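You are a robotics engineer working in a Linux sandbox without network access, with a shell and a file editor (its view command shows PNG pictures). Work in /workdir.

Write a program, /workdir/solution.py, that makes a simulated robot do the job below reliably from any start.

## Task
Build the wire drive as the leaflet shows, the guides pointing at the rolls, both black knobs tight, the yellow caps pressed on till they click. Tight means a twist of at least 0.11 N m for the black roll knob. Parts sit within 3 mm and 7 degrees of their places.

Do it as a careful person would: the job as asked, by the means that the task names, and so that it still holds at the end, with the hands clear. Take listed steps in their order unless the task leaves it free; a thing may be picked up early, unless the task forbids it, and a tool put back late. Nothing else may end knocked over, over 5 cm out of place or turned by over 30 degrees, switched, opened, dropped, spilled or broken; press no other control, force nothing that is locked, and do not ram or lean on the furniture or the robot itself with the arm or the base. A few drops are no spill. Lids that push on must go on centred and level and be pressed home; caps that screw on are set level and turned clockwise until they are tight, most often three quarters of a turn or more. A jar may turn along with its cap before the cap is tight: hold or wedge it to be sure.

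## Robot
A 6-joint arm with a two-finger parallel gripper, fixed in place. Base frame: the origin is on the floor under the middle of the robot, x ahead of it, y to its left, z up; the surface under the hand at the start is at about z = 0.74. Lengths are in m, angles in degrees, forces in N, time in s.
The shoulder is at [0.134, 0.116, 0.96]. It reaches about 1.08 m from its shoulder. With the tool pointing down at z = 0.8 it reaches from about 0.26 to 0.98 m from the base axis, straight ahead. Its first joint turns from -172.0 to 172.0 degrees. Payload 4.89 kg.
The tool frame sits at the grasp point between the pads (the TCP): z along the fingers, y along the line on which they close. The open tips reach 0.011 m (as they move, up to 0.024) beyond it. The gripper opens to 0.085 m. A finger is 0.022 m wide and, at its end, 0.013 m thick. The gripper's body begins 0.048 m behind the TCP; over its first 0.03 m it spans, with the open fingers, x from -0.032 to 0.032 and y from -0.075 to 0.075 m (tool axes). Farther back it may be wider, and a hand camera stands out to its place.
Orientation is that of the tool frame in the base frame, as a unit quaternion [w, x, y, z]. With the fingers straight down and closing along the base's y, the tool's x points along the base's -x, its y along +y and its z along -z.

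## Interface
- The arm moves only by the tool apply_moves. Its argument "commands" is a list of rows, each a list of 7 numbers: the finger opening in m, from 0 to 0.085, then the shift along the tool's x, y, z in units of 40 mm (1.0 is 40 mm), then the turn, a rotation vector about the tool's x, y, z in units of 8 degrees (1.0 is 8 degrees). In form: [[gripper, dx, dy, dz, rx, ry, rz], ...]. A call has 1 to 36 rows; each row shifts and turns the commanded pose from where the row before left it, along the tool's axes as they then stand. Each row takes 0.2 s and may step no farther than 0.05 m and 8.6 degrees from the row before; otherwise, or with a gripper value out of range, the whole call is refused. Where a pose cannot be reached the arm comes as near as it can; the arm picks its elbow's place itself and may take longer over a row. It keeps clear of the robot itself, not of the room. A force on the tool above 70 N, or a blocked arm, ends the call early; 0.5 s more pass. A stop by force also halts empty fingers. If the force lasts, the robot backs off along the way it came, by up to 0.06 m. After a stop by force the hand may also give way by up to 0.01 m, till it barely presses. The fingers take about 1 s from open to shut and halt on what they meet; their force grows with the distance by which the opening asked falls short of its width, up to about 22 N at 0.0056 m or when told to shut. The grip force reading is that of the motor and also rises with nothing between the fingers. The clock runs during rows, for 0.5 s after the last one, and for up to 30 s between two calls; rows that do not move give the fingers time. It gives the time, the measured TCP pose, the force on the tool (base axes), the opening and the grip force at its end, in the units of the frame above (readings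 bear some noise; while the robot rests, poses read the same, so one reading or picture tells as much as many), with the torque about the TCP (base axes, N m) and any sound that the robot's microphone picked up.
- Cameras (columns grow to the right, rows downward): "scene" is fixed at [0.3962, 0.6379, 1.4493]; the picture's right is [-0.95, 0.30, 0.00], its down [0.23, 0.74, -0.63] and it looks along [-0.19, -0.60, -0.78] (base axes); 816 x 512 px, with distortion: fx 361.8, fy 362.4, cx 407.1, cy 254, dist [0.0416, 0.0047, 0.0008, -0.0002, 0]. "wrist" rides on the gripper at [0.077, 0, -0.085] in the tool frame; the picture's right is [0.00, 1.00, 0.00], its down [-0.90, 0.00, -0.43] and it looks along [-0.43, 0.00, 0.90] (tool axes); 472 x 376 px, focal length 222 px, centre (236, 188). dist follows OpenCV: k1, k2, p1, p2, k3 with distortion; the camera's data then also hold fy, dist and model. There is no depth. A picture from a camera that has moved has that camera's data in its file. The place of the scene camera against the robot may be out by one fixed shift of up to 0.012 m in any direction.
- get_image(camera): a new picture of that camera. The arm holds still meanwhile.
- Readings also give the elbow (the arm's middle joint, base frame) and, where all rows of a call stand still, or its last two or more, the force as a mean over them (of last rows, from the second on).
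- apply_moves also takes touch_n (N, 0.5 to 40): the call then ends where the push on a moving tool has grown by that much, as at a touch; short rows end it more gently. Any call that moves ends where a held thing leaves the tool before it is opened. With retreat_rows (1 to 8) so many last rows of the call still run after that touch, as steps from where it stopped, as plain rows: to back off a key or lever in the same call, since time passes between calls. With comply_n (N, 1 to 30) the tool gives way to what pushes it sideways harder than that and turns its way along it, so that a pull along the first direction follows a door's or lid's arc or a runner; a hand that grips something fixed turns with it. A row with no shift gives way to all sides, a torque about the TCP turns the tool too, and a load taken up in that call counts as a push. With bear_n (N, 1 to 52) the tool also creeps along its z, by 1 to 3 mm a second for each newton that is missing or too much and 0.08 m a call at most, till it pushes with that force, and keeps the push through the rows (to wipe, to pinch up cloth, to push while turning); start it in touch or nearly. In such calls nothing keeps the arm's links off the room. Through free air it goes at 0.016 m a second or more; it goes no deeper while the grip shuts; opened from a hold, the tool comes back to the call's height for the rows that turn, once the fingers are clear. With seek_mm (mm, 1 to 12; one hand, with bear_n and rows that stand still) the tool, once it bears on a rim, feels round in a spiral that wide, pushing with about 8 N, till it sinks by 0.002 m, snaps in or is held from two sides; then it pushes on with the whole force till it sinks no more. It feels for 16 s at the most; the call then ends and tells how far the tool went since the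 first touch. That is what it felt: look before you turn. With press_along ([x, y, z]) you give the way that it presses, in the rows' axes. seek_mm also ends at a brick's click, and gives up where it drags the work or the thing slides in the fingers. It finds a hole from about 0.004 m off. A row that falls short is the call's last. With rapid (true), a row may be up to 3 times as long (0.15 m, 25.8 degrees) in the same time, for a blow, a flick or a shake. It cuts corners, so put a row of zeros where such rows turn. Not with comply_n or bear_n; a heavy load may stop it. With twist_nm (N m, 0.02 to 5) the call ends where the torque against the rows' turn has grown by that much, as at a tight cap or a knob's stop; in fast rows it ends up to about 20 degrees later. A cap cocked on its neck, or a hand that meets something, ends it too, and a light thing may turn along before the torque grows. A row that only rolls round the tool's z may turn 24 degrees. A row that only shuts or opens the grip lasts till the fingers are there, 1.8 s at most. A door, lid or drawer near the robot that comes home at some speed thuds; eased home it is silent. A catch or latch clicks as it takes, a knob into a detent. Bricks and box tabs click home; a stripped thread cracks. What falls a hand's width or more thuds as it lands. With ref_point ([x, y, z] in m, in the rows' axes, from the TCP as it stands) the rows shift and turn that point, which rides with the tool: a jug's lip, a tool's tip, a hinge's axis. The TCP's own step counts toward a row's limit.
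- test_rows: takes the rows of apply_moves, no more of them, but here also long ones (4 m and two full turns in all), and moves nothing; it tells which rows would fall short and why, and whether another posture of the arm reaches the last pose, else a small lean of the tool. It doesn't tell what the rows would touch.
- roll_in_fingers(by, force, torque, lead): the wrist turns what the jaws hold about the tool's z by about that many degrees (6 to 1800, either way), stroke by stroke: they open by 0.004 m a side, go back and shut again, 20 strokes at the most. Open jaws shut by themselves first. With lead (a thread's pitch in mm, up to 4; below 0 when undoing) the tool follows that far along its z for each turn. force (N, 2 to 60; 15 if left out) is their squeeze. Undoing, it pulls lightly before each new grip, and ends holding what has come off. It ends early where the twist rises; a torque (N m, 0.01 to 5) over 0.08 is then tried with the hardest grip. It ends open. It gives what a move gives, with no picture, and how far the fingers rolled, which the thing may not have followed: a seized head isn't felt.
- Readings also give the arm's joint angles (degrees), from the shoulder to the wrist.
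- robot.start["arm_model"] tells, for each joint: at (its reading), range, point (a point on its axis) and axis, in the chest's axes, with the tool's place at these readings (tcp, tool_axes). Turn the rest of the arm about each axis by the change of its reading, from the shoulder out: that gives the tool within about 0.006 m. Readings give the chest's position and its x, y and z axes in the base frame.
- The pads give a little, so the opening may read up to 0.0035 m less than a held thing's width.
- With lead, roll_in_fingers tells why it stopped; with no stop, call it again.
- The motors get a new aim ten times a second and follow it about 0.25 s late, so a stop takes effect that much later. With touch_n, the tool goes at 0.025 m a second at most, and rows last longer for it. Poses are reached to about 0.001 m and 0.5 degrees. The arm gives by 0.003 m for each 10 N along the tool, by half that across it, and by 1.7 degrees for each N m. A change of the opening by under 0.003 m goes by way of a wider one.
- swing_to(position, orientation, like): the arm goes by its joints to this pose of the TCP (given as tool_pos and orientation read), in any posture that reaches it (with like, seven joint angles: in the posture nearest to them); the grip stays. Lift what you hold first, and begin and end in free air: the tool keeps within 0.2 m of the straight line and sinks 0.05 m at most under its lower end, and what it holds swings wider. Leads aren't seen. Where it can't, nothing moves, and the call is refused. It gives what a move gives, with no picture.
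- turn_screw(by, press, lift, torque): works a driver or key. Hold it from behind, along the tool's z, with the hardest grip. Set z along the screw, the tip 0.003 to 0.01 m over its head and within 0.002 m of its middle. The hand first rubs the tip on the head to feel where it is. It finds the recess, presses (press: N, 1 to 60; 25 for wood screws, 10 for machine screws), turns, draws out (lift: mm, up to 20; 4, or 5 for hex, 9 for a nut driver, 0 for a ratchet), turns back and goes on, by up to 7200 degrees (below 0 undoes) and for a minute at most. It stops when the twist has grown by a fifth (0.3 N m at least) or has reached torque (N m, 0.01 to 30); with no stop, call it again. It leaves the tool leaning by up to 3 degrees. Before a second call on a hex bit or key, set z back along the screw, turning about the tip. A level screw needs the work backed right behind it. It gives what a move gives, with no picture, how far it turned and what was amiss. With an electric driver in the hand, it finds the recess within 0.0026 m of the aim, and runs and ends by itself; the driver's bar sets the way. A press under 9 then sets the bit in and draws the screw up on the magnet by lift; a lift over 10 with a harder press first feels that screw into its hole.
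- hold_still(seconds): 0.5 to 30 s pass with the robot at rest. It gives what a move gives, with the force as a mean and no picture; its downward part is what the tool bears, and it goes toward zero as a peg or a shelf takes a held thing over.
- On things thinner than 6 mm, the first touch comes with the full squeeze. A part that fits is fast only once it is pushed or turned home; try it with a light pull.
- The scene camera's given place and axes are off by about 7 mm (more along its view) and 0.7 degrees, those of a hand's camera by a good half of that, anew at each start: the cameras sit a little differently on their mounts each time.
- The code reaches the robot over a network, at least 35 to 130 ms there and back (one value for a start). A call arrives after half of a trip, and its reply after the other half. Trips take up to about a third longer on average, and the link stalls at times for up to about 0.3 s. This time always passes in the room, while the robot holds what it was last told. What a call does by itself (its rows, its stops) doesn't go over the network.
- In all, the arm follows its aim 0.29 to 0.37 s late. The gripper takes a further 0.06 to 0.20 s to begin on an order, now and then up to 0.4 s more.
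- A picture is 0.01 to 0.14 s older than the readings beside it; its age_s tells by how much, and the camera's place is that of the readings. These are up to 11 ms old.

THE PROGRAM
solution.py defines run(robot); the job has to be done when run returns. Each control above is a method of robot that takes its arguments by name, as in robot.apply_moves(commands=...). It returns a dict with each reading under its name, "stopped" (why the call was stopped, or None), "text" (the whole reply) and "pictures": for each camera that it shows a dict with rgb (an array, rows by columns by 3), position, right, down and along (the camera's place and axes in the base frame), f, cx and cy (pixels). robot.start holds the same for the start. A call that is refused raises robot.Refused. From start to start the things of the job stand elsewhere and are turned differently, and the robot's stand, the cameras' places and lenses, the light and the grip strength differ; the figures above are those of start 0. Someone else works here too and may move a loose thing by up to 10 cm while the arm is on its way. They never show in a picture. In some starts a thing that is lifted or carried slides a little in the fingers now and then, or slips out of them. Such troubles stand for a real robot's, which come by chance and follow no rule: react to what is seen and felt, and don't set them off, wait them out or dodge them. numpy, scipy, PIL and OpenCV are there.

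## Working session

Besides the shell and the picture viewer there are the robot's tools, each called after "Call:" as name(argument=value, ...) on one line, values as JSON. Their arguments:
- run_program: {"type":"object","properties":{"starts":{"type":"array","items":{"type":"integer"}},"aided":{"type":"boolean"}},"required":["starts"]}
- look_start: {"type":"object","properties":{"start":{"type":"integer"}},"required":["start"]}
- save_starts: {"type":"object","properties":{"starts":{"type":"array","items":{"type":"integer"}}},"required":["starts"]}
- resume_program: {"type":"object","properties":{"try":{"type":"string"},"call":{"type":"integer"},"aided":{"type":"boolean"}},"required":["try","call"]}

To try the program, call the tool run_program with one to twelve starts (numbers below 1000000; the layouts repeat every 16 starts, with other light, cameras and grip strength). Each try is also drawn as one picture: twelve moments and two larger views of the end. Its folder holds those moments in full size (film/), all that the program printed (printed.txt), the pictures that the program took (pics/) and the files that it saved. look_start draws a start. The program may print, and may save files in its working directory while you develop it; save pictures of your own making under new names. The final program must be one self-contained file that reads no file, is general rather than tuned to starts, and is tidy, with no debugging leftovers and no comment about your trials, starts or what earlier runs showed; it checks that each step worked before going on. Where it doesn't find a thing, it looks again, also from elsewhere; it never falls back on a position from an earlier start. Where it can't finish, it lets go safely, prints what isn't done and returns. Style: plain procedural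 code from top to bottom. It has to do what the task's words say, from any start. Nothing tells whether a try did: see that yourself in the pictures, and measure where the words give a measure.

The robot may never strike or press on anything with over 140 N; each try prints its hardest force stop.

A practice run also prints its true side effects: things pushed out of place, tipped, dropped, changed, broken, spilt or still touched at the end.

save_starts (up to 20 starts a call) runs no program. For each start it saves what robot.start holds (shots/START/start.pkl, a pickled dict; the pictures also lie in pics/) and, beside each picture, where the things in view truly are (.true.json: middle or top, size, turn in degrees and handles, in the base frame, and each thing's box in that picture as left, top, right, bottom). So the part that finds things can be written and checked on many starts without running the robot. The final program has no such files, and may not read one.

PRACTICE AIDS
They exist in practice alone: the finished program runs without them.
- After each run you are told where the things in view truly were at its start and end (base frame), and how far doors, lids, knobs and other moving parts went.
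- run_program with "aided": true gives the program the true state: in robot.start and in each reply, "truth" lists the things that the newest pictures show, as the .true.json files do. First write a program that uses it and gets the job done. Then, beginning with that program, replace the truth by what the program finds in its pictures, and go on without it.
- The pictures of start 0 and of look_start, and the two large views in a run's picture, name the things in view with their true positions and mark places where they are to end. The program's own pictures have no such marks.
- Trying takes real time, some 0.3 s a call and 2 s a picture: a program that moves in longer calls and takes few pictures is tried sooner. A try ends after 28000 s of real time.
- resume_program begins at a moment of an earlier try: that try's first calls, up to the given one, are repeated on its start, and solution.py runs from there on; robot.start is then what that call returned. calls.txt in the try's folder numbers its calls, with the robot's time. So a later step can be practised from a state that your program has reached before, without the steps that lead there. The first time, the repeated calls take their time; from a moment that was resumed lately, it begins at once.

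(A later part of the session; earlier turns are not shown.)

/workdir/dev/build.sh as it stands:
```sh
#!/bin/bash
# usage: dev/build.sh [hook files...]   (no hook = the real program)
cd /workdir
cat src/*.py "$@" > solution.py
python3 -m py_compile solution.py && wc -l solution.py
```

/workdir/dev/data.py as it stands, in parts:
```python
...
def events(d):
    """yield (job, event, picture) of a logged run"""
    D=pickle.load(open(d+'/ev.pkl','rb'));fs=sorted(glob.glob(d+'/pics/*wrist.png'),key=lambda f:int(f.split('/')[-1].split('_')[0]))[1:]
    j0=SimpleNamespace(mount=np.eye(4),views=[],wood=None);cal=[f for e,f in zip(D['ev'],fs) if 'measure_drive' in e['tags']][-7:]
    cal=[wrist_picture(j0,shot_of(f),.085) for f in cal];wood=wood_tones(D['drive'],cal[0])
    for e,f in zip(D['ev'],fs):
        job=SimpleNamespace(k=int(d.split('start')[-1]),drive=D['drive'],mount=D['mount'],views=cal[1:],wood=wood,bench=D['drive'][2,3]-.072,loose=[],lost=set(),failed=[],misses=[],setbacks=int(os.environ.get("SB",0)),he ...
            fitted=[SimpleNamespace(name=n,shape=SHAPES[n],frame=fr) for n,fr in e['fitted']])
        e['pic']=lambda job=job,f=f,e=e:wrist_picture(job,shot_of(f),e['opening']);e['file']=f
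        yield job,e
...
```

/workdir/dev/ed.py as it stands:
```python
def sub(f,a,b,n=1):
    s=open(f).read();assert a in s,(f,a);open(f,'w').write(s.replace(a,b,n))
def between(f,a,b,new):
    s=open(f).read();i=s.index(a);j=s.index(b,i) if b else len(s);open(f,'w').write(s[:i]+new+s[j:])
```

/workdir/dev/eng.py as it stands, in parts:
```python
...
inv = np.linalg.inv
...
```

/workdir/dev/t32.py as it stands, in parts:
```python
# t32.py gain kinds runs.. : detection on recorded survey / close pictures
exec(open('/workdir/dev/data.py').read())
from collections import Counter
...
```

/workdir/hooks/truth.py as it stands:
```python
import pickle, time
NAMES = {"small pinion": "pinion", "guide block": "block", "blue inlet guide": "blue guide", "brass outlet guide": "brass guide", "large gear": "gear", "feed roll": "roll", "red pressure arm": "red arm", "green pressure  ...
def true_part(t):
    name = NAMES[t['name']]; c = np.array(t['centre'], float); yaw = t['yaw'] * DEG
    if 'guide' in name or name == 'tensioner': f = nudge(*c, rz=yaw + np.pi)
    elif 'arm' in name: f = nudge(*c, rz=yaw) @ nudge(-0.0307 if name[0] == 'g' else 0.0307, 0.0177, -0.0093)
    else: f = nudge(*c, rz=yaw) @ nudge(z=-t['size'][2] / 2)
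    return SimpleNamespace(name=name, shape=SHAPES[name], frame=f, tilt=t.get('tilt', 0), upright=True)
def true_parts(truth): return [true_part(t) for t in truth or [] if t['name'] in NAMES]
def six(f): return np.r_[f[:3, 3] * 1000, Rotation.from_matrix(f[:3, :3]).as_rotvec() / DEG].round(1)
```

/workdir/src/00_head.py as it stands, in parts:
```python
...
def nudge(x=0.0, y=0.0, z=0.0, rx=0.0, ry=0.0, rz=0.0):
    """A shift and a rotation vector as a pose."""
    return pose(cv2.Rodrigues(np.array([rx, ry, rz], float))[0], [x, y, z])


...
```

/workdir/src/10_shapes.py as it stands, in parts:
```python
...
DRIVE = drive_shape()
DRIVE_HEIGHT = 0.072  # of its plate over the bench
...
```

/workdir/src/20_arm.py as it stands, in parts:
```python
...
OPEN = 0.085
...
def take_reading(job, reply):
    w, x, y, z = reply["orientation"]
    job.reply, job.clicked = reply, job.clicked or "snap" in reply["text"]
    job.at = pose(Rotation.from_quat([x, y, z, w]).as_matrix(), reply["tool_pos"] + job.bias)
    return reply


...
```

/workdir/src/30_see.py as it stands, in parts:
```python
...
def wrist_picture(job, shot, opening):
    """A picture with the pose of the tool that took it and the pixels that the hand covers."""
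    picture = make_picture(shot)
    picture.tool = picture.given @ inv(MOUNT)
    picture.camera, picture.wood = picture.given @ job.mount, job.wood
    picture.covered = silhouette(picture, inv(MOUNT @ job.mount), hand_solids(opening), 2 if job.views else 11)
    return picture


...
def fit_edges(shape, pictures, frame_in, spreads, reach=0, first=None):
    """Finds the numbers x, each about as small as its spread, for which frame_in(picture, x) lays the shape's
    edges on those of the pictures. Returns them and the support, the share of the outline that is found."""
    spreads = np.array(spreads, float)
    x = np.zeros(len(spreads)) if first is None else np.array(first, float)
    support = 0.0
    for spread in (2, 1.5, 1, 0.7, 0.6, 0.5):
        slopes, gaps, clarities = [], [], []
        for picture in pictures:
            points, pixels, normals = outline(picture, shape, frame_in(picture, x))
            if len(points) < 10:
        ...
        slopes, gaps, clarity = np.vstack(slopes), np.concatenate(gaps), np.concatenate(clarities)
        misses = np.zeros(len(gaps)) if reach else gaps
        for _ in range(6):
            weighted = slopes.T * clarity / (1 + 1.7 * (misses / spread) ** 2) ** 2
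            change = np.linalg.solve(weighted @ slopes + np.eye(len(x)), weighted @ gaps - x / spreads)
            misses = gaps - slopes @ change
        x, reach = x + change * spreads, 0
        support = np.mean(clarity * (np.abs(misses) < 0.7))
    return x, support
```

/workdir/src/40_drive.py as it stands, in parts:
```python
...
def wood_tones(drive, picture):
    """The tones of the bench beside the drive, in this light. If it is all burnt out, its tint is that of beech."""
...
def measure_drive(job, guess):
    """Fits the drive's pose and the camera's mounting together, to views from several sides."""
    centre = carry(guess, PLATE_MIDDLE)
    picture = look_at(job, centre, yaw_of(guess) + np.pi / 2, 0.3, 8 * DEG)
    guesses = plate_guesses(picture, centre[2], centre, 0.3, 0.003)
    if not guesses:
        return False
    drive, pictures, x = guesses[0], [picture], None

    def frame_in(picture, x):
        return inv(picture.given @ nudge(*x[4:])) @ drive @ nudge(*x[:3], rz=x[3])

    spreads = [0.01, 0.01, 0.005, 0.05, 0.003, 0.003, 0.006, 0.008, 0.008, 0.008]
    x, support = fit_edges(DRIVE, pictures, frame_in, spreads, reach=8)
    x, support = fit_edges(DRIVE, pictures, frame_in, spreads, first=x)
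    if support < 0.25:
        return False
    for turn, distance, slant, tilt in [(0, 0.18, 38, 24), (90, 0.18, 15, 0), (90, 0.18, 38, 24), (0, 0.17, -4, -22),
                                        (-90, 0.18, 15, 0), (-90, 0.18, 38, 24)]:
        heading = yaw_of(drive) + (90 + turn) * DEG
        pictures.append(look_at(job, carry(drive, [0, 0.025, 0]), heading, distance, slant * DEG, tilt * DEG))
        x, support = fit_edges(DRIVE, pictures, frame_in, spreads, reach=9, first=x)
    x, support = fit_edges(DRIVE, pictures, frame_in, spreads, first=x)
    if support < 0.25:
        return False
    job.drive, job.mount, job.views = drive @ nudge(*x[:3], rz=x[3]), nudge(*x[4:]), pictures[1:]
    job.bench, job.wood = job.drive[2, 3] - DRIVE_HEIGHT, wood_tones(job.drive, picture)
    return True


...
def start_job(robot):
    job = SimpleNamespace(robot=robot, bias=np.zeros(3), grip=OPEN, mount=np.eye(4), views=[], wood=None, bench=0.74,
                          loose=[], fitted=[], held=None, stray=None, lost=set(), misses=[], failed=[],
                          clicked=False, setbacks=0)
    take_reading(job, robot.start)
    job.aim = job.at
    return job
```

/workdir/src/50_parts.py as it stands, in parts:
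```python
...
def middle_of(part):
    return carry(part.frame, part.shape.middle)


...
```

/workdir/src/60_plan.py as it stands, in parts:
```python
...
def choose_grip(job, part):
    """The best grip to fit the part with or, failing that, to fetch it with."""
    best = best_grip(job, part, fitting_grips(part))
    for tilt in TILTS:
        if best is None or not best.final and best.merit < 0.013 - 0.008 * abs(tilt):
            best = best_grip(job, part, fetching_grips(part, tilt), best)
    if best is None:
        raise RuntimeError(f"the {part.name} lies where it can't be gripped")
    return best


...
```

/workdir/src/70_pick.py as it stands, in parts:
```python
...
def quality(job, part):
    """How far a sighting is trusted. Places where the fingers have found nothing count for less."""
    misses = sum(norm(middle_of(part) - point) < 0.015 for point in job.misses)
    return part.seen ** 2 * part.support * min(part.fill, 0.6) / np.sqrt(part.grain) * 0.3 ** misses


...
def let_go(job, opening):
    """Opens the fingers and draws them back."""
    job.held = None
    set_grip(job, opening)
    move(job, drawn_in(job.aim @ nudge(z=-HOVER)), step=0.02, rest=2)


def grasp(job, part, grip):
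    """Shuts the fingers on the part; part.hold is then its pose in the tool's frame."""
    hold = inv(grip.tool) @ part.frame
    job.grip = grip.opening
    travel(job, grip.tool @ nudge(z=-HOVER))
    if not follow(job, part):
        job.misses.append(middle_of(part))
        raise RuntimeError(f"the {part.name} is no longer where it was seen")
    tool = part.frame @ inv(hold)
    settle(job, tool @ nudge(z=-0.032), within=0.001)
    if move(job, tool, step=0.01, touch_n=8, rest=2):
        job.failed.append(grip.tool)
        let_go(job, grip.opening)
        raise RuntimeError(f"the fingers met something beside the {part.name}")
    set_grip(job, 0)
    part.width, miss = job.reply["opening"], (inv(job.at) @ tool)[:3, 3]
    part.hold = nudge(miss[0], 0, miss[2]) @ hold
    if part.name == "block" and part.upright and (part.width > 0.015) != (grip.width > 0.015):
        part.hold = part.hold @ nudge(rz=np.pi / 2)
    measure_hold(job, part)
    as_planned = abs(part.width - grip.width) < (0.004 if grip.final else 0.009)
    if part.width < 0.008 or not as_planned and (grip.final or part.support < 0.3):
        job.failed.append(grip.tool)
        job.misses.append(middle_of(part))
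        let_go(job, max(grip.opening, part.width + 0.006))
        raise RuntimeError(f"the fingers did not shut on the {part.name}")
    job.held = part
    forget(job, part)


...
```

View /workdir/v/a.png

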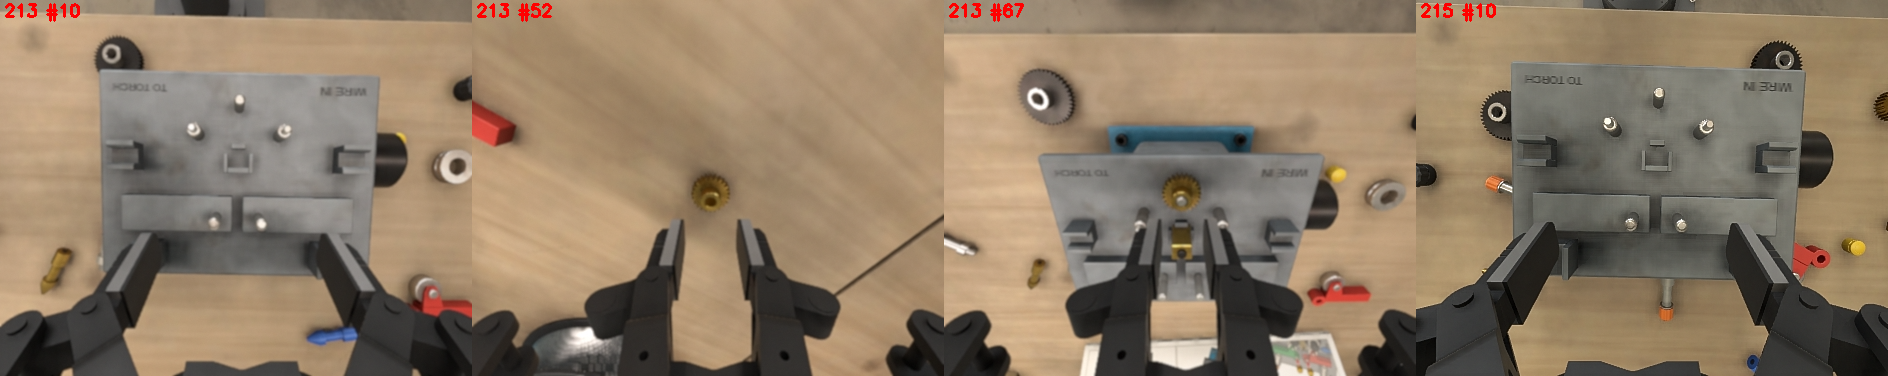

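```bash
cd /workdir; python - <<'E'
exec(open('dev/ed.py').read())
sub('src/30_see.py','''    picture.camera, picture.wood = picture.given @ job.mount, job.wood
''','''    picture.camera, picture.wood, picture.sharpness = picture.given @ job.mount, job.wood, job.sharpness
''')
sub('src/30_see.py','''    edges on those of the pictures. Returns them and the support, the share of the outline that is found."""''','''    edges on those of the pictures. Returns them and the support: the share of the outline that is found,
    with allowance for a soft lens."""''')
sub('src/30_see.py','''    return x, support
''','''    return x, support / pictures[0].sharpness
''')
sub('src/40_drive.py','''    job.bench, job.wood = job.drive[2, 3] - DRIVE_HEIGHT, wood_tones(job.drive, picture)
''','''    job.bench, job.wood = job.drive[2, 3] - DRIVE_HEIGHT, wood_tones(job.drive, picture)
    job.sharpness = np.clip(support / 0.52, 0.65, 1)
''')
between('src/40_drive.py','    job = SimpleNamespace(robot=robot','    take_reading(job, robot.start)','''    job = SimpleNamespace(robot=robot, bias=np.zeros(3), grip=OPEN, mount=np.eye(4), views=[], wood=None, sharpness=1,
                          bench=0.74, loose=[], fitted=[], held=None, stray=None, lost=set(), misses=[], failed=[],
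                          clicked=False, setbacks=0)
''')
sub('src/60_plan.py','''    if best is None:
        raise RuntimeError(f"the {part.name} lies''','''    if best is None:
        job.misses.append(middle_of(part))
        raise RuntimeError(f"the {part.name} lies''')
sub('src/70_pick.py','''        job.failed.append(grip.tool)
        let_go(job, grip.opening)''','''        job.failed.append(grip.tool)
        job.misses.append(middle_of(part))
        let_go(job, grip.opening)''')
sub('src/70_pick.py','Places where the fingers have found nothing count for less.','Places where gripping has failed count for less.')
sub('dev/data.py','views=[],wood=None)','views=[],wood=None,sharpness=1)')
sub('dev/data.py',"wood=wood_tones(D['drive'],cal[0])","wood=wood_tones(D['drive'],cal[0]);sharp=np.clip(fit_edges(DRIVE,cal,lambda p,x:inv(p.given@D['mount'])@D['drive']@nudge(*x),[.001]*3)[1]/.52,.65,1)")
sub('dev/data.py','views=cal[1:],wood=wood,','views=cal[1:],wood=wood,sharpness=sharp,')
E
export OMP_NUM_THREADS=1
(python dev/t32.py 1 survey,inspect 70 runs/030_start121;SB=5 python dev/t32.py 1 survey,inspect 70 runs/030_start121) 2>&1 | grep -v "^$\|user\|sys" &
(python dev/t32.py 1 survey,inspect 10 runs/030_start21[2-9] runs/030_start22?) 2>&1 | grep -v "^$\|user\|sys"; wait
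```

```text
hit 431 miss 0 {} false 8 {'knob': 3, 'red arm': 1, 'roll': 3, 'tensioner': 1}
hit 174 miss 27 {'roll': 14, 'tensioner': 3, 'cap': 4, 'block': 3, 'brass guide': 3} false 6 {'knob': 3, 'roll': 3}
hit 189 miss 12 {'roll': 7, 'tensioner': 1, 'cap': 3, 'block': 1} false 19 {'roll': 10, 'tensioner': 3, 'knob': 4, 'gear': 1, 'red arm': 1}
```

```bash
cd /workdir; dev/build.sh hooks/truth.py hooks/log.py; awk 'length>120' src/*.py
```

```text
1790 solution.py
```

Call:
run_program(starts=[121,104,213,223,224,225,226,227,228,229,230,231], aided=true)

```text
start 121: the program ran to its end; ended at 1473 s after 526 calls; force stops 0; side effects: none; picture: runs/031_start121/film.png
truly, at the start (base frame, m): small pinion middle [0.618, -0.063, 0.75], turned -148.0 degrees; guide block middle [0.836, 0.188, 0.756], turned -135.0 degrees; blue inlet guide middle [0.851, -0.072, 0.747], turned 42.0 degrees; brass outlet guide middle [0.641, -0.346, 0.747], turned 93.0 degrees; large gear middle [0.806, -0.27, 0.751], turned -46.0 degrees; feed roll middle [0.743, -0.009, 0.746], turned -125.0 degrees; red pressure arm middle [0.777, -0.131, 0.749], turned 2.0 degrees; orange tensioner middle [0.378, -0.476, 0.747], turned 0.0 degrees; large gear middle [0.396, -0.329, 0.751], turned -136.0 degrees; feed roll middle [0.28, -0.388, 0.746], turned -124.0 degrees; green pressure arm middle [0.511, -0.363, 0.749], turned 107.0 degrees; orange tensioner middle [0.415, -0.22, 0.747], turned -51.0 degrees; black roll knob middle [0.71, 0.072, 0.749], turned 171.0 degrees; yellow pivot cap middle [0.972, 0.055, 0.747], turned -30.0 degrees; black roll knob middle [0.278, -0.49, 0.749], turned -178.0 degrees; yellow pivot cap middle [0.502, -0.484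, 0.747], turned -21.0 degrees
truly, at the end (base frame, m): small pinion middle [0.551, -0.169, 0.822], turned -107.0 degrees; guide block middle [0.578, -0.197, 0.828], turned -136.0 degrees; blue inlet guide middle [0.638, -0.138, 0.828], turned 45.0 degrees; brass outlet guide middle [0.519, -0.256, 0.828], turned -135.0 degrees; large gear middle [0.543, -0.207, 0.823], turned 30.0 degrees; feed roll middle [0.588, -0.161, 0.828], turned -90.0 degrees; red pressure arm middle [0.631, -0.183, 0.832], turned -133.0 degrees; orange tensioner middle [0.682, -0.201, 0.83], turned -45.0 degrees; large gear middle [0.588, -0.162, 0.823], turned -38.0 degrees; feed roll middle [0.542, -0.207, 0.828], turned 79.0 degrees; green pressure arm middle [0.565, -0.249, 0.832], turned -137.0 degrees; orange tensioner middle [0.583, -0.3, 0.83], turned -45.0 degrees; black roll knob middle [0.588, -0.161, 0.844], turned 97.0 degrees; yellow pivot cap middle [0.622, -0.218, 0.846], turned -78.0 degrees; black roll knob middle [0.543, -0.206, 0.844], turned -112.0 degrees; yellow pivot cap middle [0.6, -0.24, 0.846], turned 32.0 degrees
Setback: the arm was stopped on its way: stopped in row 8: the held thing left the tool; the commanded pose is now the measured one
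Setback: the arm was stopped on its way: stopped in row 12: the held thing left the tool; the commanded pose is now the measured one
The wire drive is built.

start 104: the program ran to its end; ended at 1404 s after 532 calls; force stops 0; side effects: none; picture: runs/031_start104/film.png
truly, at the start (base frame, m): small pinion middle [0.802, -0.516, 0.75], turned -67.0 degrees; guide block middle [0.831, -0.287, 0.756], turned 38.0 degrees; blue inlet guide middle [0.774, -0.419, 0.747], turned 23.0 degrees; brass outlet guide middle [0.596, -0.833, 0.747], turned -119.0 degrees; large gear middle [0.965, -0.366, 0.751], turned -16.0 degrees; feed roll middle [0.882, -0.075, 0.746], turned -37.0 degrees; red pressure arm middle [0.639, -0.298, 0.749], turned -121.0 degrees; orange tensioner middle [0.544, -0.579, 0.747], turned 48.0 degrees; large gear middle [0.54, -0.709, 0.751], turned 64.0 degrees; feed roll middle [0.374, -0.603, 0.746], turned 131.0 degrees; green pressure arm middle [0.457, -0.53, 0.749], turned -11.0 degrees; orange tensioner middle [0.461, -0.777, 0.747], turned -18.0 degrees; black roll knob middle [0.729, -0.186, 0.749], turned 101.0 degrees; yellow pivot cap middle [0.891, -0.242, 0.747], turned -143.0 degrees; black roll knob middle [0.318, -0.707, 0.749], turned -64.0 degrees; yellow pivot cap middle [0.22, -0.704, 0.747], turned -85.0 degrees
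truly, at the end (base frame, m): small pinion middle [0.586, -0.416, 0.822], turned -83.0 degrees; guide block middle [0.614, -0.445, 0.828], turned 46.0 degrees; blue inlet guide middle [0.674, -0.385, 0.828], turned 45.0 degrees; brass outlet guide middle [0.554, -0.504, 0.828], turned -135.0 degrees; large gear middle [0.578, -0.454, 0.823], turned -113.0 degrees; feed roll middle [0.624, -0.409, 0.828], turned -118.0 degrees; red pressure arm middle [0.667, -0.431, 0.832], turned -135.0 degrees; orange tensioner middle [0.718, -0.448, 0.83], turned -45.0 degrees; large gear middle [0.624, -0.409, 0.823], turned 169.0 degrees; feed roll middle [0.577, -0.454, 0.828], turned -39.0 degrees; green pressure arm middle [0.6, -0.497, 0.832], turned -136.0 degrees; orange tensioner middle [0.618, -0.548, 0.83], turned -45.0 degrees; black roll knob middle [0.624, -0.409, 0.844], turned 47.0 degrees; yellow pivot cap middle [0.635, -0.488, 0.846], turned 152.0 degrees; black roll knob middle [0.578, -0.454, 0.844], turned 7.0 degrees; yellow pivot cap middle [0.658, -0.465, 0.846], turned -43.0 degrees
Setback: the arm was stopped on its way: stopped in row 1: the held thing left the tool; the commanded pose is now the measured one
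Setback: the knob did not come tight
Setback: the fingers met something beside the red arm
The wire drive is built.

start 213: the program ran to its end; ended at 1163 s after 426 calls; force stops 0; side effects: none; picture: runs/031_start213/film.png
truly, at the start (base frame, m): small pinion middle [0.125, 0.887, 0.75], turned 60.0 degrees; guide block middle [-0.005, 0.676, 0.756], turned 85.0 degrees; blue inlet guide middle [0.399, 0.727, 0.747], turned 145.0 degrees; brass outlet guide middle [0.574, 0.453, 0.747], turned -163.0 degrees; large gear middle [-0.065, 0.775, 0.751], turned 99.0 degrees; feed roll middle [0.17, 0.676, 0.746], turned 109.0 degrees; red pressure arm middle [0.281, 0.779, 0.749], turned -44.0 degrees; orange tensioner middle [0.508, 0.473, 0.747], turned -147.0 degrees; large gear middle [0.355, 0.343, 0.751], turned -83.0 degrees; feed roll middle [0.591, 0.247, 0.746], turned 156.0 degrees; green pressure arm middle [0.617, 0.117, 0.749], turned -178.0 degrees; orange tensioner middle [0.598, 0.349, 0.747], turned -78.0 degrees; black roll knob middle [0.103, 0.624, 0.749], turned 124.0 degrees; yellow pivot cap middle [0.198, 0.611, 0.747], turned 55.0 degrees; black roll knob middle [0.501, 0.23, 0.749], turned 175.0 degrees; yellow pivot cap middle [0.724, 0.183, 0.747], turned -112.0 degrees
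truly, at the end (base frame, m): small pinion middle [0.31, 0.48, 0.822], turned 25.0 degrees; guide block middle [0.339, 0.508, 0.828], turned 135.0 degrees; blue inlet guide middle [0.279, 0.568, 0.828], turned 135.0 degrees; brass outlet guide middle [0.397, 0.448, 0.828], turned -45.0 degrees; large gear middle [0.348, 0.472, 0.823], turned -26.0 degrees; feed roll middle [0.349, 0.472, 0.828], turned 15.0 degrees; red pressure arm middle [0.324, 0.56, 0.832], turned -43.0 degrees; orange tensioner middle [0.442, 0.512, 0.83], turned 45.0 degrees; large gear middle [0.303, 0.517, 0.823], turned 4.0 degrees; feed roll middle [0.303, 0.517, 0.828], turned -99.0 degrees; green pressure arm middle [0.391, 0.494, 0.832], turned -46.0 degrees; orange tensioner middle [0.342, 0.611, 0.83], turned 45.0 degrees; black roll knob middle [0.348, 0.472, 0.844], turned 131.0 degrees; yellow pivot cap middle [0.359, 0.552, 0.846], turned 142.0 degrees; black roll knob middle [0.303, 0.518, 0.844], turned 123.0 degrees; yellow pivot cap middle [0.382, 0.529, 0.846], turned -24.0 degrees
Setback: the green arm has slid in the fingers
Setback: the arm was stopped on its way: stopped in row 22: the held thing left the tool; the commanded pose is now the measured one
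The wire drive is built.

start 223: the program ran to its end; ended at 1161 s after 430 calls; force stops 0; side effects: none; picture: runs/031_start223/film.png
truly, at the start (base frame, m): small pinion middle [0.346, 0.289, 0.75], turned 14.0 degrees; guide block middle [0.242, 0.614, 0.756], turned -140.0 degrees; blue inlet guide middle [0.349, 0.69, 0.747], turned -36.0 degrees; brass outlet guide middle [0.671, 0.315, 0.747], turned 69.0 degrees; large gear middle [0.263, 0.437, 0.751], turned -51.0 degrees; feed roll middle [0.075, 0.567, 0.746], turned 19.0 degrees; red pressure arm middle [0.48, 0.571, 0.749], turned -69.0 degrees; orange tensioner middle [0.796, 0.292, 0.747], turned 78.0 degrees; large gear middle [0.684, 0.024, 0.751], turned -116.0 degrees; feed roll middle [0.573, 0.242, 0.746], turned 176.0 degrees; green pressure arm middle [0.61, 0.488, 0.749], turned -32.0 degrees; orange tensioner middle [0.745, 0.068, 0.747], turned -32.0 degrees; black roll knob middle [0.161, 0.59, 0.749], turned 51.0 degrees; yellow pivot cap middle [0.129, 0.618, 0.747], turned -131.0 degrees; black roll knob middle [0.58, 0.13, 0.749], turned -29.0 degrees; yellow pivot cap middle [0.87, 0.177, 0.747], turned -109.0 degrees
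truly, at the end (base frame, m): small pinion middle [0.381, 0.338, 0.822], turned 2.0 degrees; guide block middle [0.409, 0.367, 0.828], turned 135.0 degrees; blue inlet guide middle [0.35, 0.426, 0.828], turned 135.0 degrees; brass outlet guide middle [0.468, 0.307, 0.828], turned -45.0 degrees; large gear middle [0.419, 0.33, 0.823], turned -85.0 degrees; feed roll middle [0.374, 0.376, 0.828], turned -90.0 degrees; red pressure arm middle [0.395, 0.418, 0.832], turned -44.0 degrees; orange tensioner middle [0.512, 0.371, 0.83], turned 45.0 degrees; large gear middle [0.374, 0.376, 0.823], turned -152.0 degrees; feed roll middle [0.418, 0.33, 0.828], turned 139.0 degrees; green pressure arm middle [0.461, 0.353, 0.832], turned -46.0 degrees; orange tensioner middle [0.413, 0.47, 0.83], turned 45.0 degrees; black roll knob middle [0.373, 0.376, 0.844], turned -25.0 degrees; yellow pivot cap middle [0.453, 0.387, 0.846], turned 163.0 degrees; black roll knob middle [0.419, 0.331, 0.844], turned 51.0 degrees; yellow pivot cap middle [0.43, 0.41, 0.846], turned -110.0 degrees
Setback: the fingers did not shut on the brass guide
Setback: the red arm did not go into its seat
The wire drive is built.

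start 224: the program ran to its end; ended at 1149 s after 428 calls; force stops 0; side effects: none; picture: runs/031_start224/film.png
truly, at the start (base frame, m): small pinion middle [0.543, 0.122, 0.75], turned -98.0 degrees; guide block middle [0.526, 0.182, 0.756], turned 26.0 degrees; blue inlet guide middle [0.845, 0.142, 0.747], turned 168.0 degrees; brass outlet guide middle [0.77, -0.167, 0.747], turned -81.0 degrees; large gear middle [0.807, 0.029, 0.751], turned -55.0 degrees; feed roll middle [0.605, 0.306, 0.746], turned -50.0 degrees; red pressure arm middle [0.704, 0.24, 0.749], turned 32.0 degrees; orange tensioner middle [0.694, -0.315, 0.747], turned 23.0 degrees; large gear middle [0.821, -0.073, 0.751], turned -70.0 degrees; feed roll middle [0.552, -0.236, 0.746], turned 30.0 degrees; green pressure arm middle [0.674, -0.186, 0.749], turned 70.0 degrees; orange tensioner middle [0.885, -0.115, 0.747], turned 88.0 degrees; black roll knob middle [0.671, 0.369, 0.749], turned 170.0 degrees; yellow pivot cap middle [0.569, 0.397, 0.747], turned 51.0 degrees; black roll knob middle [0.695, -0.379, 0.749], turned 150.0 degrees; yellow pivot cap middle [0.78, -0.295, 0.747], turned -38.0 degrees
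truly, at the end (base frame, m): small pinion middle [0.609, 0.02, 0.822], turned -109.0 degrees; guide block middle [0.649, 0.02, 0.828], turned -90.0 degrees; blue inlet guide middle [0.649, 0.104, 0.828], turned 90.0 degrees; brass outlet guide middle [0.648, -0.064, 0.828], turned -90.0 degrees; large gear middle [0.63, -0.012, 0.823], turned -123.0 degrees; feed roll middle [0.63, -0.012, 0.828], turned -142.0 degrees; red pressure arm middle [0.676, 0.067, 0.832], turned -89.0 degrees; orange tensioner middle [0.725, -0.05, 0.83], turned 0.0 degrees; large gear middle [0.63, 0.052, 0.823], turned -150.0 degrees; feed roll middle [0.63, 0.052, 0.828], turned -7.0 degrees; green pressure arm middle [0.675, -0.027, 0.832], turned -92.0 degrees; orange tensioner middle [0.724, 0.089, 0.83], turned 0.0 degrees; black roll knob middle [0.63, -0.012, 0.844], turned -172.0 degrees; yellow pivot cap middle [0.694, 0.036, 0.846], turned 11.0 degrees; black roll knob middle [0.63, 0.052, 0.844], turned 168.0 degrees; yellow pivot cap middle [0.694, 0.004, 0.846], turned -48.0 degrees
Setback: the block has slid in the fingers
Setback: the fingers did not shut on the knob
Setback: the arm was stopped on its way: stopped in row 12: the held thing left the tool; the commanded pose is now the measured one
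The wire drive is built.

start 225: the program ran to its end; ended at 1413 s after 511 calls; force stops 0; side effects: none; picture: runs/031_start225/film.png
truly, at the start (base frame, m): small pinion middle [0.254, 0.701, 0.75], turned 97.0 degrees; guide block middle [0.546, 0.737, 0.756], turned -127.0 degrees; blue inlet guide middle [0.454, 0.716, 0.747], turned 88.0 degrees; brass outlet guide middle [0.728, 0.515, 0.747], turned 133.0 degrees; large gear middle [0.367, 0.674, 0.751], turned 173.0 degrees; feed roll middle [0.184, 0.894, 0.746], turned 71.0 degrees; red pressure arm middle [0.404, 0.846, 0.749], turned -138.0 degrees; orange tensioner middle [0.7, 0.604, 0.747], turned -49.0 degrees; large gear middle [0.597, 0.418, 0.751], turned 128.0 degrees; feed roll middle [0.852, 0.251, 0.746], turned -133.0 degrees; green pressure arm middle [0.864, 0.425, 0.749], turned -53.0 degrees; orange tensioner middle [0.797, 0.189, 0.747], turned 153.0 degrees; black roll knob middle [0.123, 0.786, 0.749], turned 151.0 degrees; yellow pivot cap middle [0.333, 0.733, 0.747], turned 120.0 degrees; black roll knob middle [0.709, 0.341, 0.749], turned 124.0 degrees; yellow pivot cap middle [0.907, 0.284, 0.747], turned -29.0 degrees
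truly, at the end (base frame, m): small pinion middle [0.487, 0.516, 0.822], turned 71.0 degrees; guide block middle [0.515, 0.544, 0.828], turned -45.0 degrees; blue inlet guide middle [0.456, 0.603, 0.828], turned 135.0 degrees; brass outlet guide middle [0.574, 0.484, 0.828], turned -45.0 degrees; large gear middle [0.479, 0.553, 0.823], turned -54.0 degrees; feed roll middle [0.479, 0.553, 0.828], turned 44.0 degrees; red pressure arm middle [0.501, 0.596, 0.832], turned -43.0 degrees; orange tensioner middle [0.52, 0.646, 0.83], turned 45.0 degrees; large gear middle [0.525, 0.508, 0.823], turned 134.0 degrees; feed roll middle [0.525, 0.508, 0.828], turned -177.0 degrees; green pressure arm middle [0.567, 0.529, 0.832], turned -46.0 degrees; orange tensioner middle [0.618, 0.548, 0.83], turned 45.0 degrees; black roll knob middle [0.525, 0.508, 0.844], turned 175.0 degrees; yellow pivot cap middle [0.536, 0.587, 0.846], turned 97.0 degrees; black roll knob middle [0.479, 0.553, 0.844], turned 127.0 degrees; yellow pivot cap middle [0.559, 0.564, 0.846], turned -169.0 degrees
Setback: the knob is no longer where it was seen
Setback: the arm was stopped on its way: stopped in row 19: the held thing left the tool; the commanded pose is now the measured one
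Setback: the arm was stopped on its way: stopped in row 7: the held thing left the tool; the commanded pose is now the measured one
Setback: the tensioner does not seem to be in its seat
Setback: the arm was stopped on its way: stopped in row 3: the held thing left the tool; the commanded pose is now the measured one
Setback: the arm was stopped on its way: stopped in row 16: the held thing left the tool; the commanded pose is now the measured one
The wire drive is built.

start 226: the program ran to its end; ended at 1082 s after 401 calls; force stops 0; side effects: none; picture: runs/031_start226/film.png
truly, at the start (base frame, m): small pinion middle [0.209, 0.681, 0.75], turned 94.0 degrees; guide block middle [0.258, 0.767, 0.756], turned -15.0 degrees; blue inlet guide middle [0.236, 0.818, 0.747], turned -146.0 degrees; brass outlet guide middle [0.589, 0.607, 0.747], turned 134.0 degrees; large gear middle [0.353, 0.898, 0.751], turned 101.0 degrees; feed roll middle [0.02, 0.747, 0.746], turned -32.0 degrees; red pressure arm middle [0.51, 0.694, 0.749], turned 152.0 degrees; orange tensioner middle [0.582, 0.546, 0.747], turned 134.0 degrees; large gear middle [0.643, 0.293, 0.751], turned 93.0 degrees; feed roll middle [0.549, 0.21, 0.746], turned -27.0 degrees; green pressure arm middle [0.44, 0.386, 0.749], turned -54.0 degrees; orange tensioner middle [0.744, 0.451, 0.747], turned 95.0 degrees; black roll knob middle [0.141, 0.773, 0.749], turned -156.0 degrees; yellow pivot cap middle [0.1, 0.825, 0.747], turned 37.0 degrees; black roll knob middle [0.524, 0.346, 0.749], turned -114.0 degrees; yellow pivot cap middle [0.645, 0.484, 0.747], turned -147.0 degrees
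truly, at the end (base frame, m): small pinion middle [0.31, 0.551, 0.822], turned 50.0 degrees; guide block middle [0.338, 0.578, 0.828], turned -45.0 degrees; blue inlet guide middle [0.28, 0.638, 0.828], turned 135.0 degrees; brass outlet guide middle [0.397, 0.519, 0.828], turned -45.0 degrees; large gear middle [0.347, 0.543, 0.823], turned 177.0 degrees; feed roll middle [0.347, 0.543, 0.828], turned -136.0 degrees; red pressure arm middle [0.324, 0.631, 0.832], turned -44.0 degrees; orange tensioner middle [0.343, 0.682, 0.83], turned 45.0 degrees; large gear middle [0.302, 0.588, 0.823], turned -156.0 degrees; feed roll middle [0.302, 0.589, 0.828], turned 86.0 degrees; green pressure arm middle [0.391, 0.565, 0.832], turned -47.0 degrees; orange tensioner middle [0.442, 0.583, 0.83], turned 45.0 degrees; black roll knob middle [0.303, 0.588, 0.844], turned 156.0 degrees; yellow pivot cap middle [0.382, 0.6, 0.846], turned 53.0 degrees; black roll knob middle [0.348, 0.543, 0.844], turned -56.0 degrees; yellow pivot cap middle [0.359, 0.622, 0.846], turned -123.0 degrees
The wire drive is built.

start 227: the program ran to its end; ended at 1698 s after 635 calls; force stops 0; side effects: none; picture: runs/031_start227/film.png
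truly, at the start (base frame, m): small pinion middle [0.03, 0.911, 0.75], turned -66.0 degrees; guide block middle [0.275, 0.712, 0.756], turned -1.0 degrees; blue inlet guide middle [0.253, 0.85, 0.747], turned 169.0 degrees; brass outlet guide middle [0.661, 0.595, 0.747], turned 138.0 degrees; large gear middle [0.125, 0.964, 0.751], turned -60.0 degrees; feed roll middle [0.119, 0.844, 0.746], turned 42.0 degrees; red pressure arm middle [0.318, 0.783, 0.749], turned 161.0 degrees; orange tensioner middle [0.78, 0.386, 0.747], turned 17.0 degrees; large gear middle [0.772, 0.29, 0.751], turned 143.0 degrees; feed roll middle [0.619, 0.207, 0.746], turned -88.0 degrees; green pressure arm middle [0.561, 0.685, 0.749], turned 80.0 degrees; orange tensioner middle [0.704, 0.262, 0.747], turned 101.0 degrees; black roll knob middle [0.117, 0.773, 0.749], turned -49.0 degrees; yellow pivot cap middle [0.186, 0.845, 0.747], turned -155.0 degrees; black roll knob middle [0.543, 0.301, 0.749], turned 151.0 degrees; yellow pivot cap middle [0.536, 0.489, 0.747], turned 141.0 degrees
truly, at the end (base frame, m): small pinion middle [0.381, 0.55, 0.822], turned -168.0 degrees; guide block middle [0.409, 0.579, 0.828], turned 135.0 degrees; blue inlet guide middle [0.35, 0.638, 0.828], turned 136.0 degrees; brass outlet guide middle [0.468, 0.519, 0.828], turned -45.0 degrees; large gear middle [0.419, 0.543, 0.823], turned -178.0 degrees; feed roll middle [0.419, 0.542, 0.828], turned -118.0 degrees; red pressure arm middle [0.395, 0.631, 0.832], turned -43.0 degrees; orange tensioner middle [0.512, 0.583, 0.83], turned 46.0 degrees; large gear middle [0.373, 0.589, 0.823], turned -102.0 degrees; feed roll middle [0.373, 0.589, 0.828], turned -92.0 degrees; green pressure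 arm middle [0.462, 0.565, 0.832], turned -46.0 degrees; orange tensioner middle [0.414, 0.682, 0.83], turned 46.0 degrees; black roll knob middle [0.373, 0.588, 0.844], turned -106.0 degrees; yellow pivot cap middle [0.453, 0.6, 0.846], turned 110.0 degrees; black roll knob middle [0.419, 0.543, 0.844], turned -160.0 degrees; yellow pivot cap middle [0.43, 0.622, 0.846], turned 3.0 degrees
Setback: the arm was stopped on its way: stopped in row 7: the held thing left the tool; the commanded pose is now the measured one
Setback: the arm was stopped on its way: stopped in row 9: the held thing left the tool; the commanded pose is now the measured one
Setback: the arm was stopped on its way: stopped in row 1: the held thing left the tool; the commanded pose is now the measured one
Setback: the gear has slid in the fingers
Setback: the gear has slid in the fingers
Setback: the arm was stopped on its way: stopped in row 2: the held thing left the tool; the commanded pose is now the measured one
Setback: the arm was stopped on its way: stopped in row 8: the held thing left the tool; the commanded pose is now the measured one
Setback: the arm was stopped on its way: stopped in row 13: the held thing left the tool; the commanded pose is now the measured one
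The wire drive is built.

start 228: the program ran to its end; ended at 1066 s after 396 calls; force stops 0; side effects: none; picture: runs/031_start228/film.png
truly, at the start (base frame, m): small pinion middle [0.447, -0.255, 0.75], turned 49.0 degrees; guide block middle [0.763, -0.232, 0.756], turned 59.0 degrees; blue inlet guide middle [0.654, -0.151, 0.747], turned -29.0 degrees; brass outlet guide middle [0.633, -0.457, 0.747], turned 90.0 degrees; large gear middle [0.657, 0.059, 0.751], turned 153.0 degrees; feed roll middle [0.47, 0.119, 0.746], turned -44.0 degrees; red pressure arm middle [0.545, -0.118, 0.749], turned -49.0 degrees; orange tensioner middle [0.752, -0.465, 0.747], turned 85.0 degrees; large gear middle [0.466, -0.492, 0.751], turned 152.0 degrees; feed roll middle [0.442, -0.725, 0.746], turned 16.0 degrees; green pressure arm middle [0.804, -0.741, 0.749], turned 3.0 degrees; orange tensioner middle [0.76, -0.657, 0.747], turned -20.0 degrees; black roll knob middle [0.49, 0.003, 0.749], turned -71.0 degrees; yellow pivot cap middle [0.586, -0.009, 0.747], turned -173.0 degrees; black roll knob middle [0.632, -0.684, 0.749], turned 44.0 degrees; yellow pivot cap middle [0.495, -0.663, 0.747], turned 75.0 degrees
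truly, at the end (base frame, m): small pinion middle [0.508, -0.33, 0.822], turned 10.0 degrees; guide block middle [0.548, -0.33, 0.828], turned 90.0 degrees; blue inlet guide middle [0.548, -0.246, 0.828], turned 90.0 degrees; brass outlet guide middle [0.549, -0.414, 0.828], turned -90.0 degrees; large gear middle [0.53, -0.362, 0.823], turned 83.0 degrees; feed roll middle [0.53, -0.361, 0.828], turned -124.0 degrees; red pressure arm middle [0.575, -0.284, 0.832], turned -89.0 degrees; orange tensioner middle [0.624, -0.26, 0.83], turned 0.0 degrees; large gear middle [0.53, -0.298, 0.823], turned 134.0 degrees; feed roll middle [0.529, -0.298, 0.828], turned 6.0 degrees; green pressure arm middle [0.575, -0.376, 0.832], turned -91.0 degrees; orange tensioner middle [0.624, -0.4, 0.83], turned 0.0 degrees; black roll knob middle [0.53, -0.298, 0.844], turned -96.0 degrees; yellow pivot cap middle [0.594, -0.346, 0.846], turned 158.0 degrees; black roll knob middle [0.53, -0.362, 0.844], turned 33.0 degrees; yellow pivot cap middle [0.594, -0.314, 0.846], turned 105.0 degrees
The wire drive is built.

start 229: the program ran to its end; ended at 1425 s after 537 calls; force stops 0; side effects: none; picture: runs/031_start229/film.png
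truly, at the start (base frame, m): small pinion middle [0.125, 0.887, 0.75], turned 60.0 degrees; guide block middle [-0.005, 0.676, 0.756], turned 85.0 degrees; blue inlet guide middle [0.399, 0.727, 0.747], turned 145.0 degrees; brass outlet guide middle [0.574, 0.453, 0.747], turned -163.0 degrees; large gear middle [-0.065, 0.775, 0.751], turned 99.0 degrees; feed roll middle [0.17, 0.676, 0.746], turned 109.0 degrees; red pressure arm middle [0.281, 0.779, 0.749], turned -44.0 degrees; orange tensioner middle [0.508, 0.473, 0.747], turned -147.0 degrees; large gear middle [0.355, 0.343, 0.751], turned -83.0 degrees; feed roll middle [0.591, 0.247, 0.746], turned 156.0 degrees; green pressure arm middle [0.617, 0.117, 0.749], turned -178.0 degrees; orange tensioner middle [0.598, 0.349, 0.747], turned -78.0 degrees; black roll knob middle [0.103, 0.624, 0.749], turned 124.0 degrees; yellow pivot cap middle [0.198, 0.611, 0.747], turned 55.0 degrees; black roll knob middle [0.501, 0.23, 0.749], turned 175.0 degrees; yellow pivot cap middle [0.724, 0.183, 0.747], turned -112.0 degrees
truly, at the end (base frame, m): small pinion middle [0.31, 0.48, 0.822], turned 27.0 degrees; guide block middle [0.339, 0.508, 0.828], turned -45.0 degrees; blue inlet guide middle [0.279, 0.567, 0.828], turned 135.0 degrees; brass outlet guide middle [0.397, 0.449, 0.828], turned -45.0 degrees; large gear middle [0.302, 0.518, 0.823], turned 8.0 degrees; feed roll middle [0.347, 0.472, 0.828], turned 6.0 degrees; red pressure arm middle [0.324, 0.56, 0.832], turned -43.0 degrees; orange tensioner middle [0.441, 0.512, 0.83], turned 45.0 degrees; large gear middle [0.348, 0.472, 0.823], turned 139.0 degrees; feed roll middle [0.302, 0.518, 0.828], turned -169.0 degrees; green pressure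 arm middle [0.391, 0.494, 0.832], turned -46.0 degrees; orange tensioner middle [0.342, 0.612, 0.83], turned 45.0 degrees; black roll knob middle [0.303, 0.518, 0.844], turned 56.0 degrees; yellow pivot cap middle [0.382, 0.529, 0.846], turned 103.0 degrees; black roll knob middle [0.348, 0.472, 0.844], turned -117.0 degrees; yellow pivot cap middle [0.359, 0.552, 0.846], turned -66.0 degrees
Setback: the fingers did not shut on the pinion
Setback: the arm was stopped on its way: stopped in row 8: the held thing left the tool; the commanded pose is now the measured one
Setback: the knob has slid in the fingers
Setback: the arm was stopped on its way: stopped in row 9: the held thing left the tool; the commanded pose is now the measured one
Setback: the arm was stopped on its way: stopped in row 30: the held thing left the tool; the commanded pose is now the measured one
The wire drive is built.

start 230: the program ran to its end; ended at 1241 s after 463 calls; force stops 0; side effects: none; picture: runs/031_start230/film.png
truly, at the start (base frame, m): small pinion middle [0.218, 0.8, 0.75], turned -169.0 degrees; guide block middle [0.408, 0.753, 0.756], turned 132.0 degrees; blue inlet guide middle [0.357, 0.793, 0.747], turned 114.0 degrees; brass outlet guide middle [0.722, 0.508, 0.747], turned -159.0 degrees; large gear middle [0.337, 0.882, 0.751], turned -176.0 degrees; feed roll middle [0.19, 0.667, 0.746], turned -34.0 degrees; red pressure arm middle [0.511, 0.697, 0.749], turned 61.0 degrees; orange tensioner middle [0.741, 0.357, 0.747], turned 8.0 degrees; large gear middle [0.682, 0.446, 0.751], turned 40.0 degrees; feed roll middle [0.578, 0.281, 0.746], turned -16.0 degrees; green pressure arm middle [0.474, 0.401, 0.749], turned 81.0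 degrees; orange tensioner middle [0.663, 0.227, 0.747], turned -152.0 degrees; black roll knob middle [0.178, 0.852, 0.749], turned 119.0 degrees; yellow pivot cap middle [0.256, 0.881, 0.747], turned -127.0 degrees; black roll knob middle [0.599, 0.437, 0.749], turned 26.0 degrees; yellow pivot cap middle [0.76, 0.284, 0.747], turned -54.0 degrees
truly, at the end (base frame, m): small pinion middle [0.381, 0.55, 0.822], turned 166.0 degrees; guide block middle [0.409, 0.578, 0.828], turned 135.0 degrees; blue inlet guide middle [0.349, 0.638, 0.828], turned 135.0 degrees; brass outlet guide middle [0.468, 0.519, 0.828], turned -45.0 degrees; large gear middle [0.418, 0.543, 0.823], turned 83.0 degrees; feed roll middle [0.418, 0.544, 0.828], turned -128.0 degrees; red pressure arm middle [0.395, 0.631, 0.832], turned -43.0 degrees; orange tensioner middle [0.512, 0.583, 0.83], turned 45.0 degrees; large gear middle [0.374, 0.588, 0.823], turned 134.0 degrees; feed roll middle [0.374, 0.588, 0.828], turned 21.0 degrees; green pressure arm middle [0.461, 0.565, 0.832], turned -46.0 degrees; orange tensioner middle [0.413, 0.682, 0.83], turned 45.0 degrees; black roll knob middle [0.373, 0.588, 0.844], turned 63.0 degrees; yellow pivot cap middle [0.453, 0.6, 0.846], turned -103.0 degrees; black roll knob middle [0.419, 0.543, 0.844], turned 72.0 degrees; yellow pivot cap middle [0.43, 0.622, 0.846], turned -19.0 degrees
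Setback: the red arm is no longer where it was seen
Setback: the green arm does not seem to be in its seat
The wire drive is built.

start 231: the program ran to its end; ended at 1116 s after 423 calls; force stops 0; side effects: none; picture: runs/031_start231/film.png
truly, at the start (base frame, m): small pinion middle [0.221, 0.673, 0.75], turned 168.0 degrees; guide block middle [0.299, 0.777, 0.756], turned 37.0 degrees; blue inlet guide middle [0.516, 0.81, 0.747], turned -85.0 degrees; brass outlet guide middle [0.651, 0.527, 0.747], turned 112.0 degrees; large gear middle [0.286, 0.56, 0.751], turned 46.0 degrees; feed roll middle [0.232, 0.803, 0.746], turned 33.0 degrees; red pressure arm middle [0.414, 0.715, 0.749], turned 108.0 degrees; orange tensioner middle [0.533, 0.657, 0.747], turned 44.0 degrees; large gear middle [0.525, 0.403, 0.751], turned -152.0 degrees; feed roll middle [0.622, 0.232, 0.746], turned 177.0 degrees; green pressure arm middle [0.875, 0.307, 0.749], turned -171.0 degrees; orange tensioner middle [0.575, 0.465, 0.747], turned -66.0 degrees; black roll knob middle [0.109, 0.769, 0.749], turned -66.0 degrees; yellow pivot cap middle [0.35, 0.76, 0.747], turned -158.0 degrees; black roll knob middle [0.635, 0.383, 0.749], turned -146.0 degrees; yellow pivot cap middle [0.717, 0.504, 0.747], turned -123.0 degrees
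truly, at the end (base frame, m): small pinion middle [0.416, 0.515, 0.822], turned 152.0 degrees; guide block middle [0.444, 0.544, 0.828], turned -45.0 degrees; blue inlet guide middle [0.385, 0.603, 0.828], turned 135.0 degrees; brass outlet guide middle [0.504, 0.484, 0.828], turned -45.0 degrees; large gear middle [0.454, 0.508, 0.823], turned -36.0 degrees; feed roll middle [0.408, 0.552, 0.828], turned 78.0 degrees; red pressure arm middle [0.431, 0.596, 0.832], turned -44.0 degrees; orange tensioner middle [0.547, 0.548, 0.83], turned 45.0 degrees; large gear middle [0.408, 0.553, 0.823], turned 3.0 degrees; feed roll middle [0.454, 0.508, 0.828], turned 141.0 degrees; green pressure arm middle [0.497, 0.529, 0.832], turned -47.0 degrees; orange tensioner middle [0.449, 0.647, 0.83], turned 45.0 degrees; black roll knob middle [0.409, 0.553, 0.844], turned -125.0 degrees; yellow pivot cap middle [0.488, 0.564, 0.846], turned -123.0 degrees; black roll knob middle [0.454, 0.508, 0.844], turned -85.0 degrees; yellow pivot cap middle [0.465, 0.587, 0.846], turned -119.0 degrees
Setback: the tensioner did not go into its seat
The wire drive is built.
```

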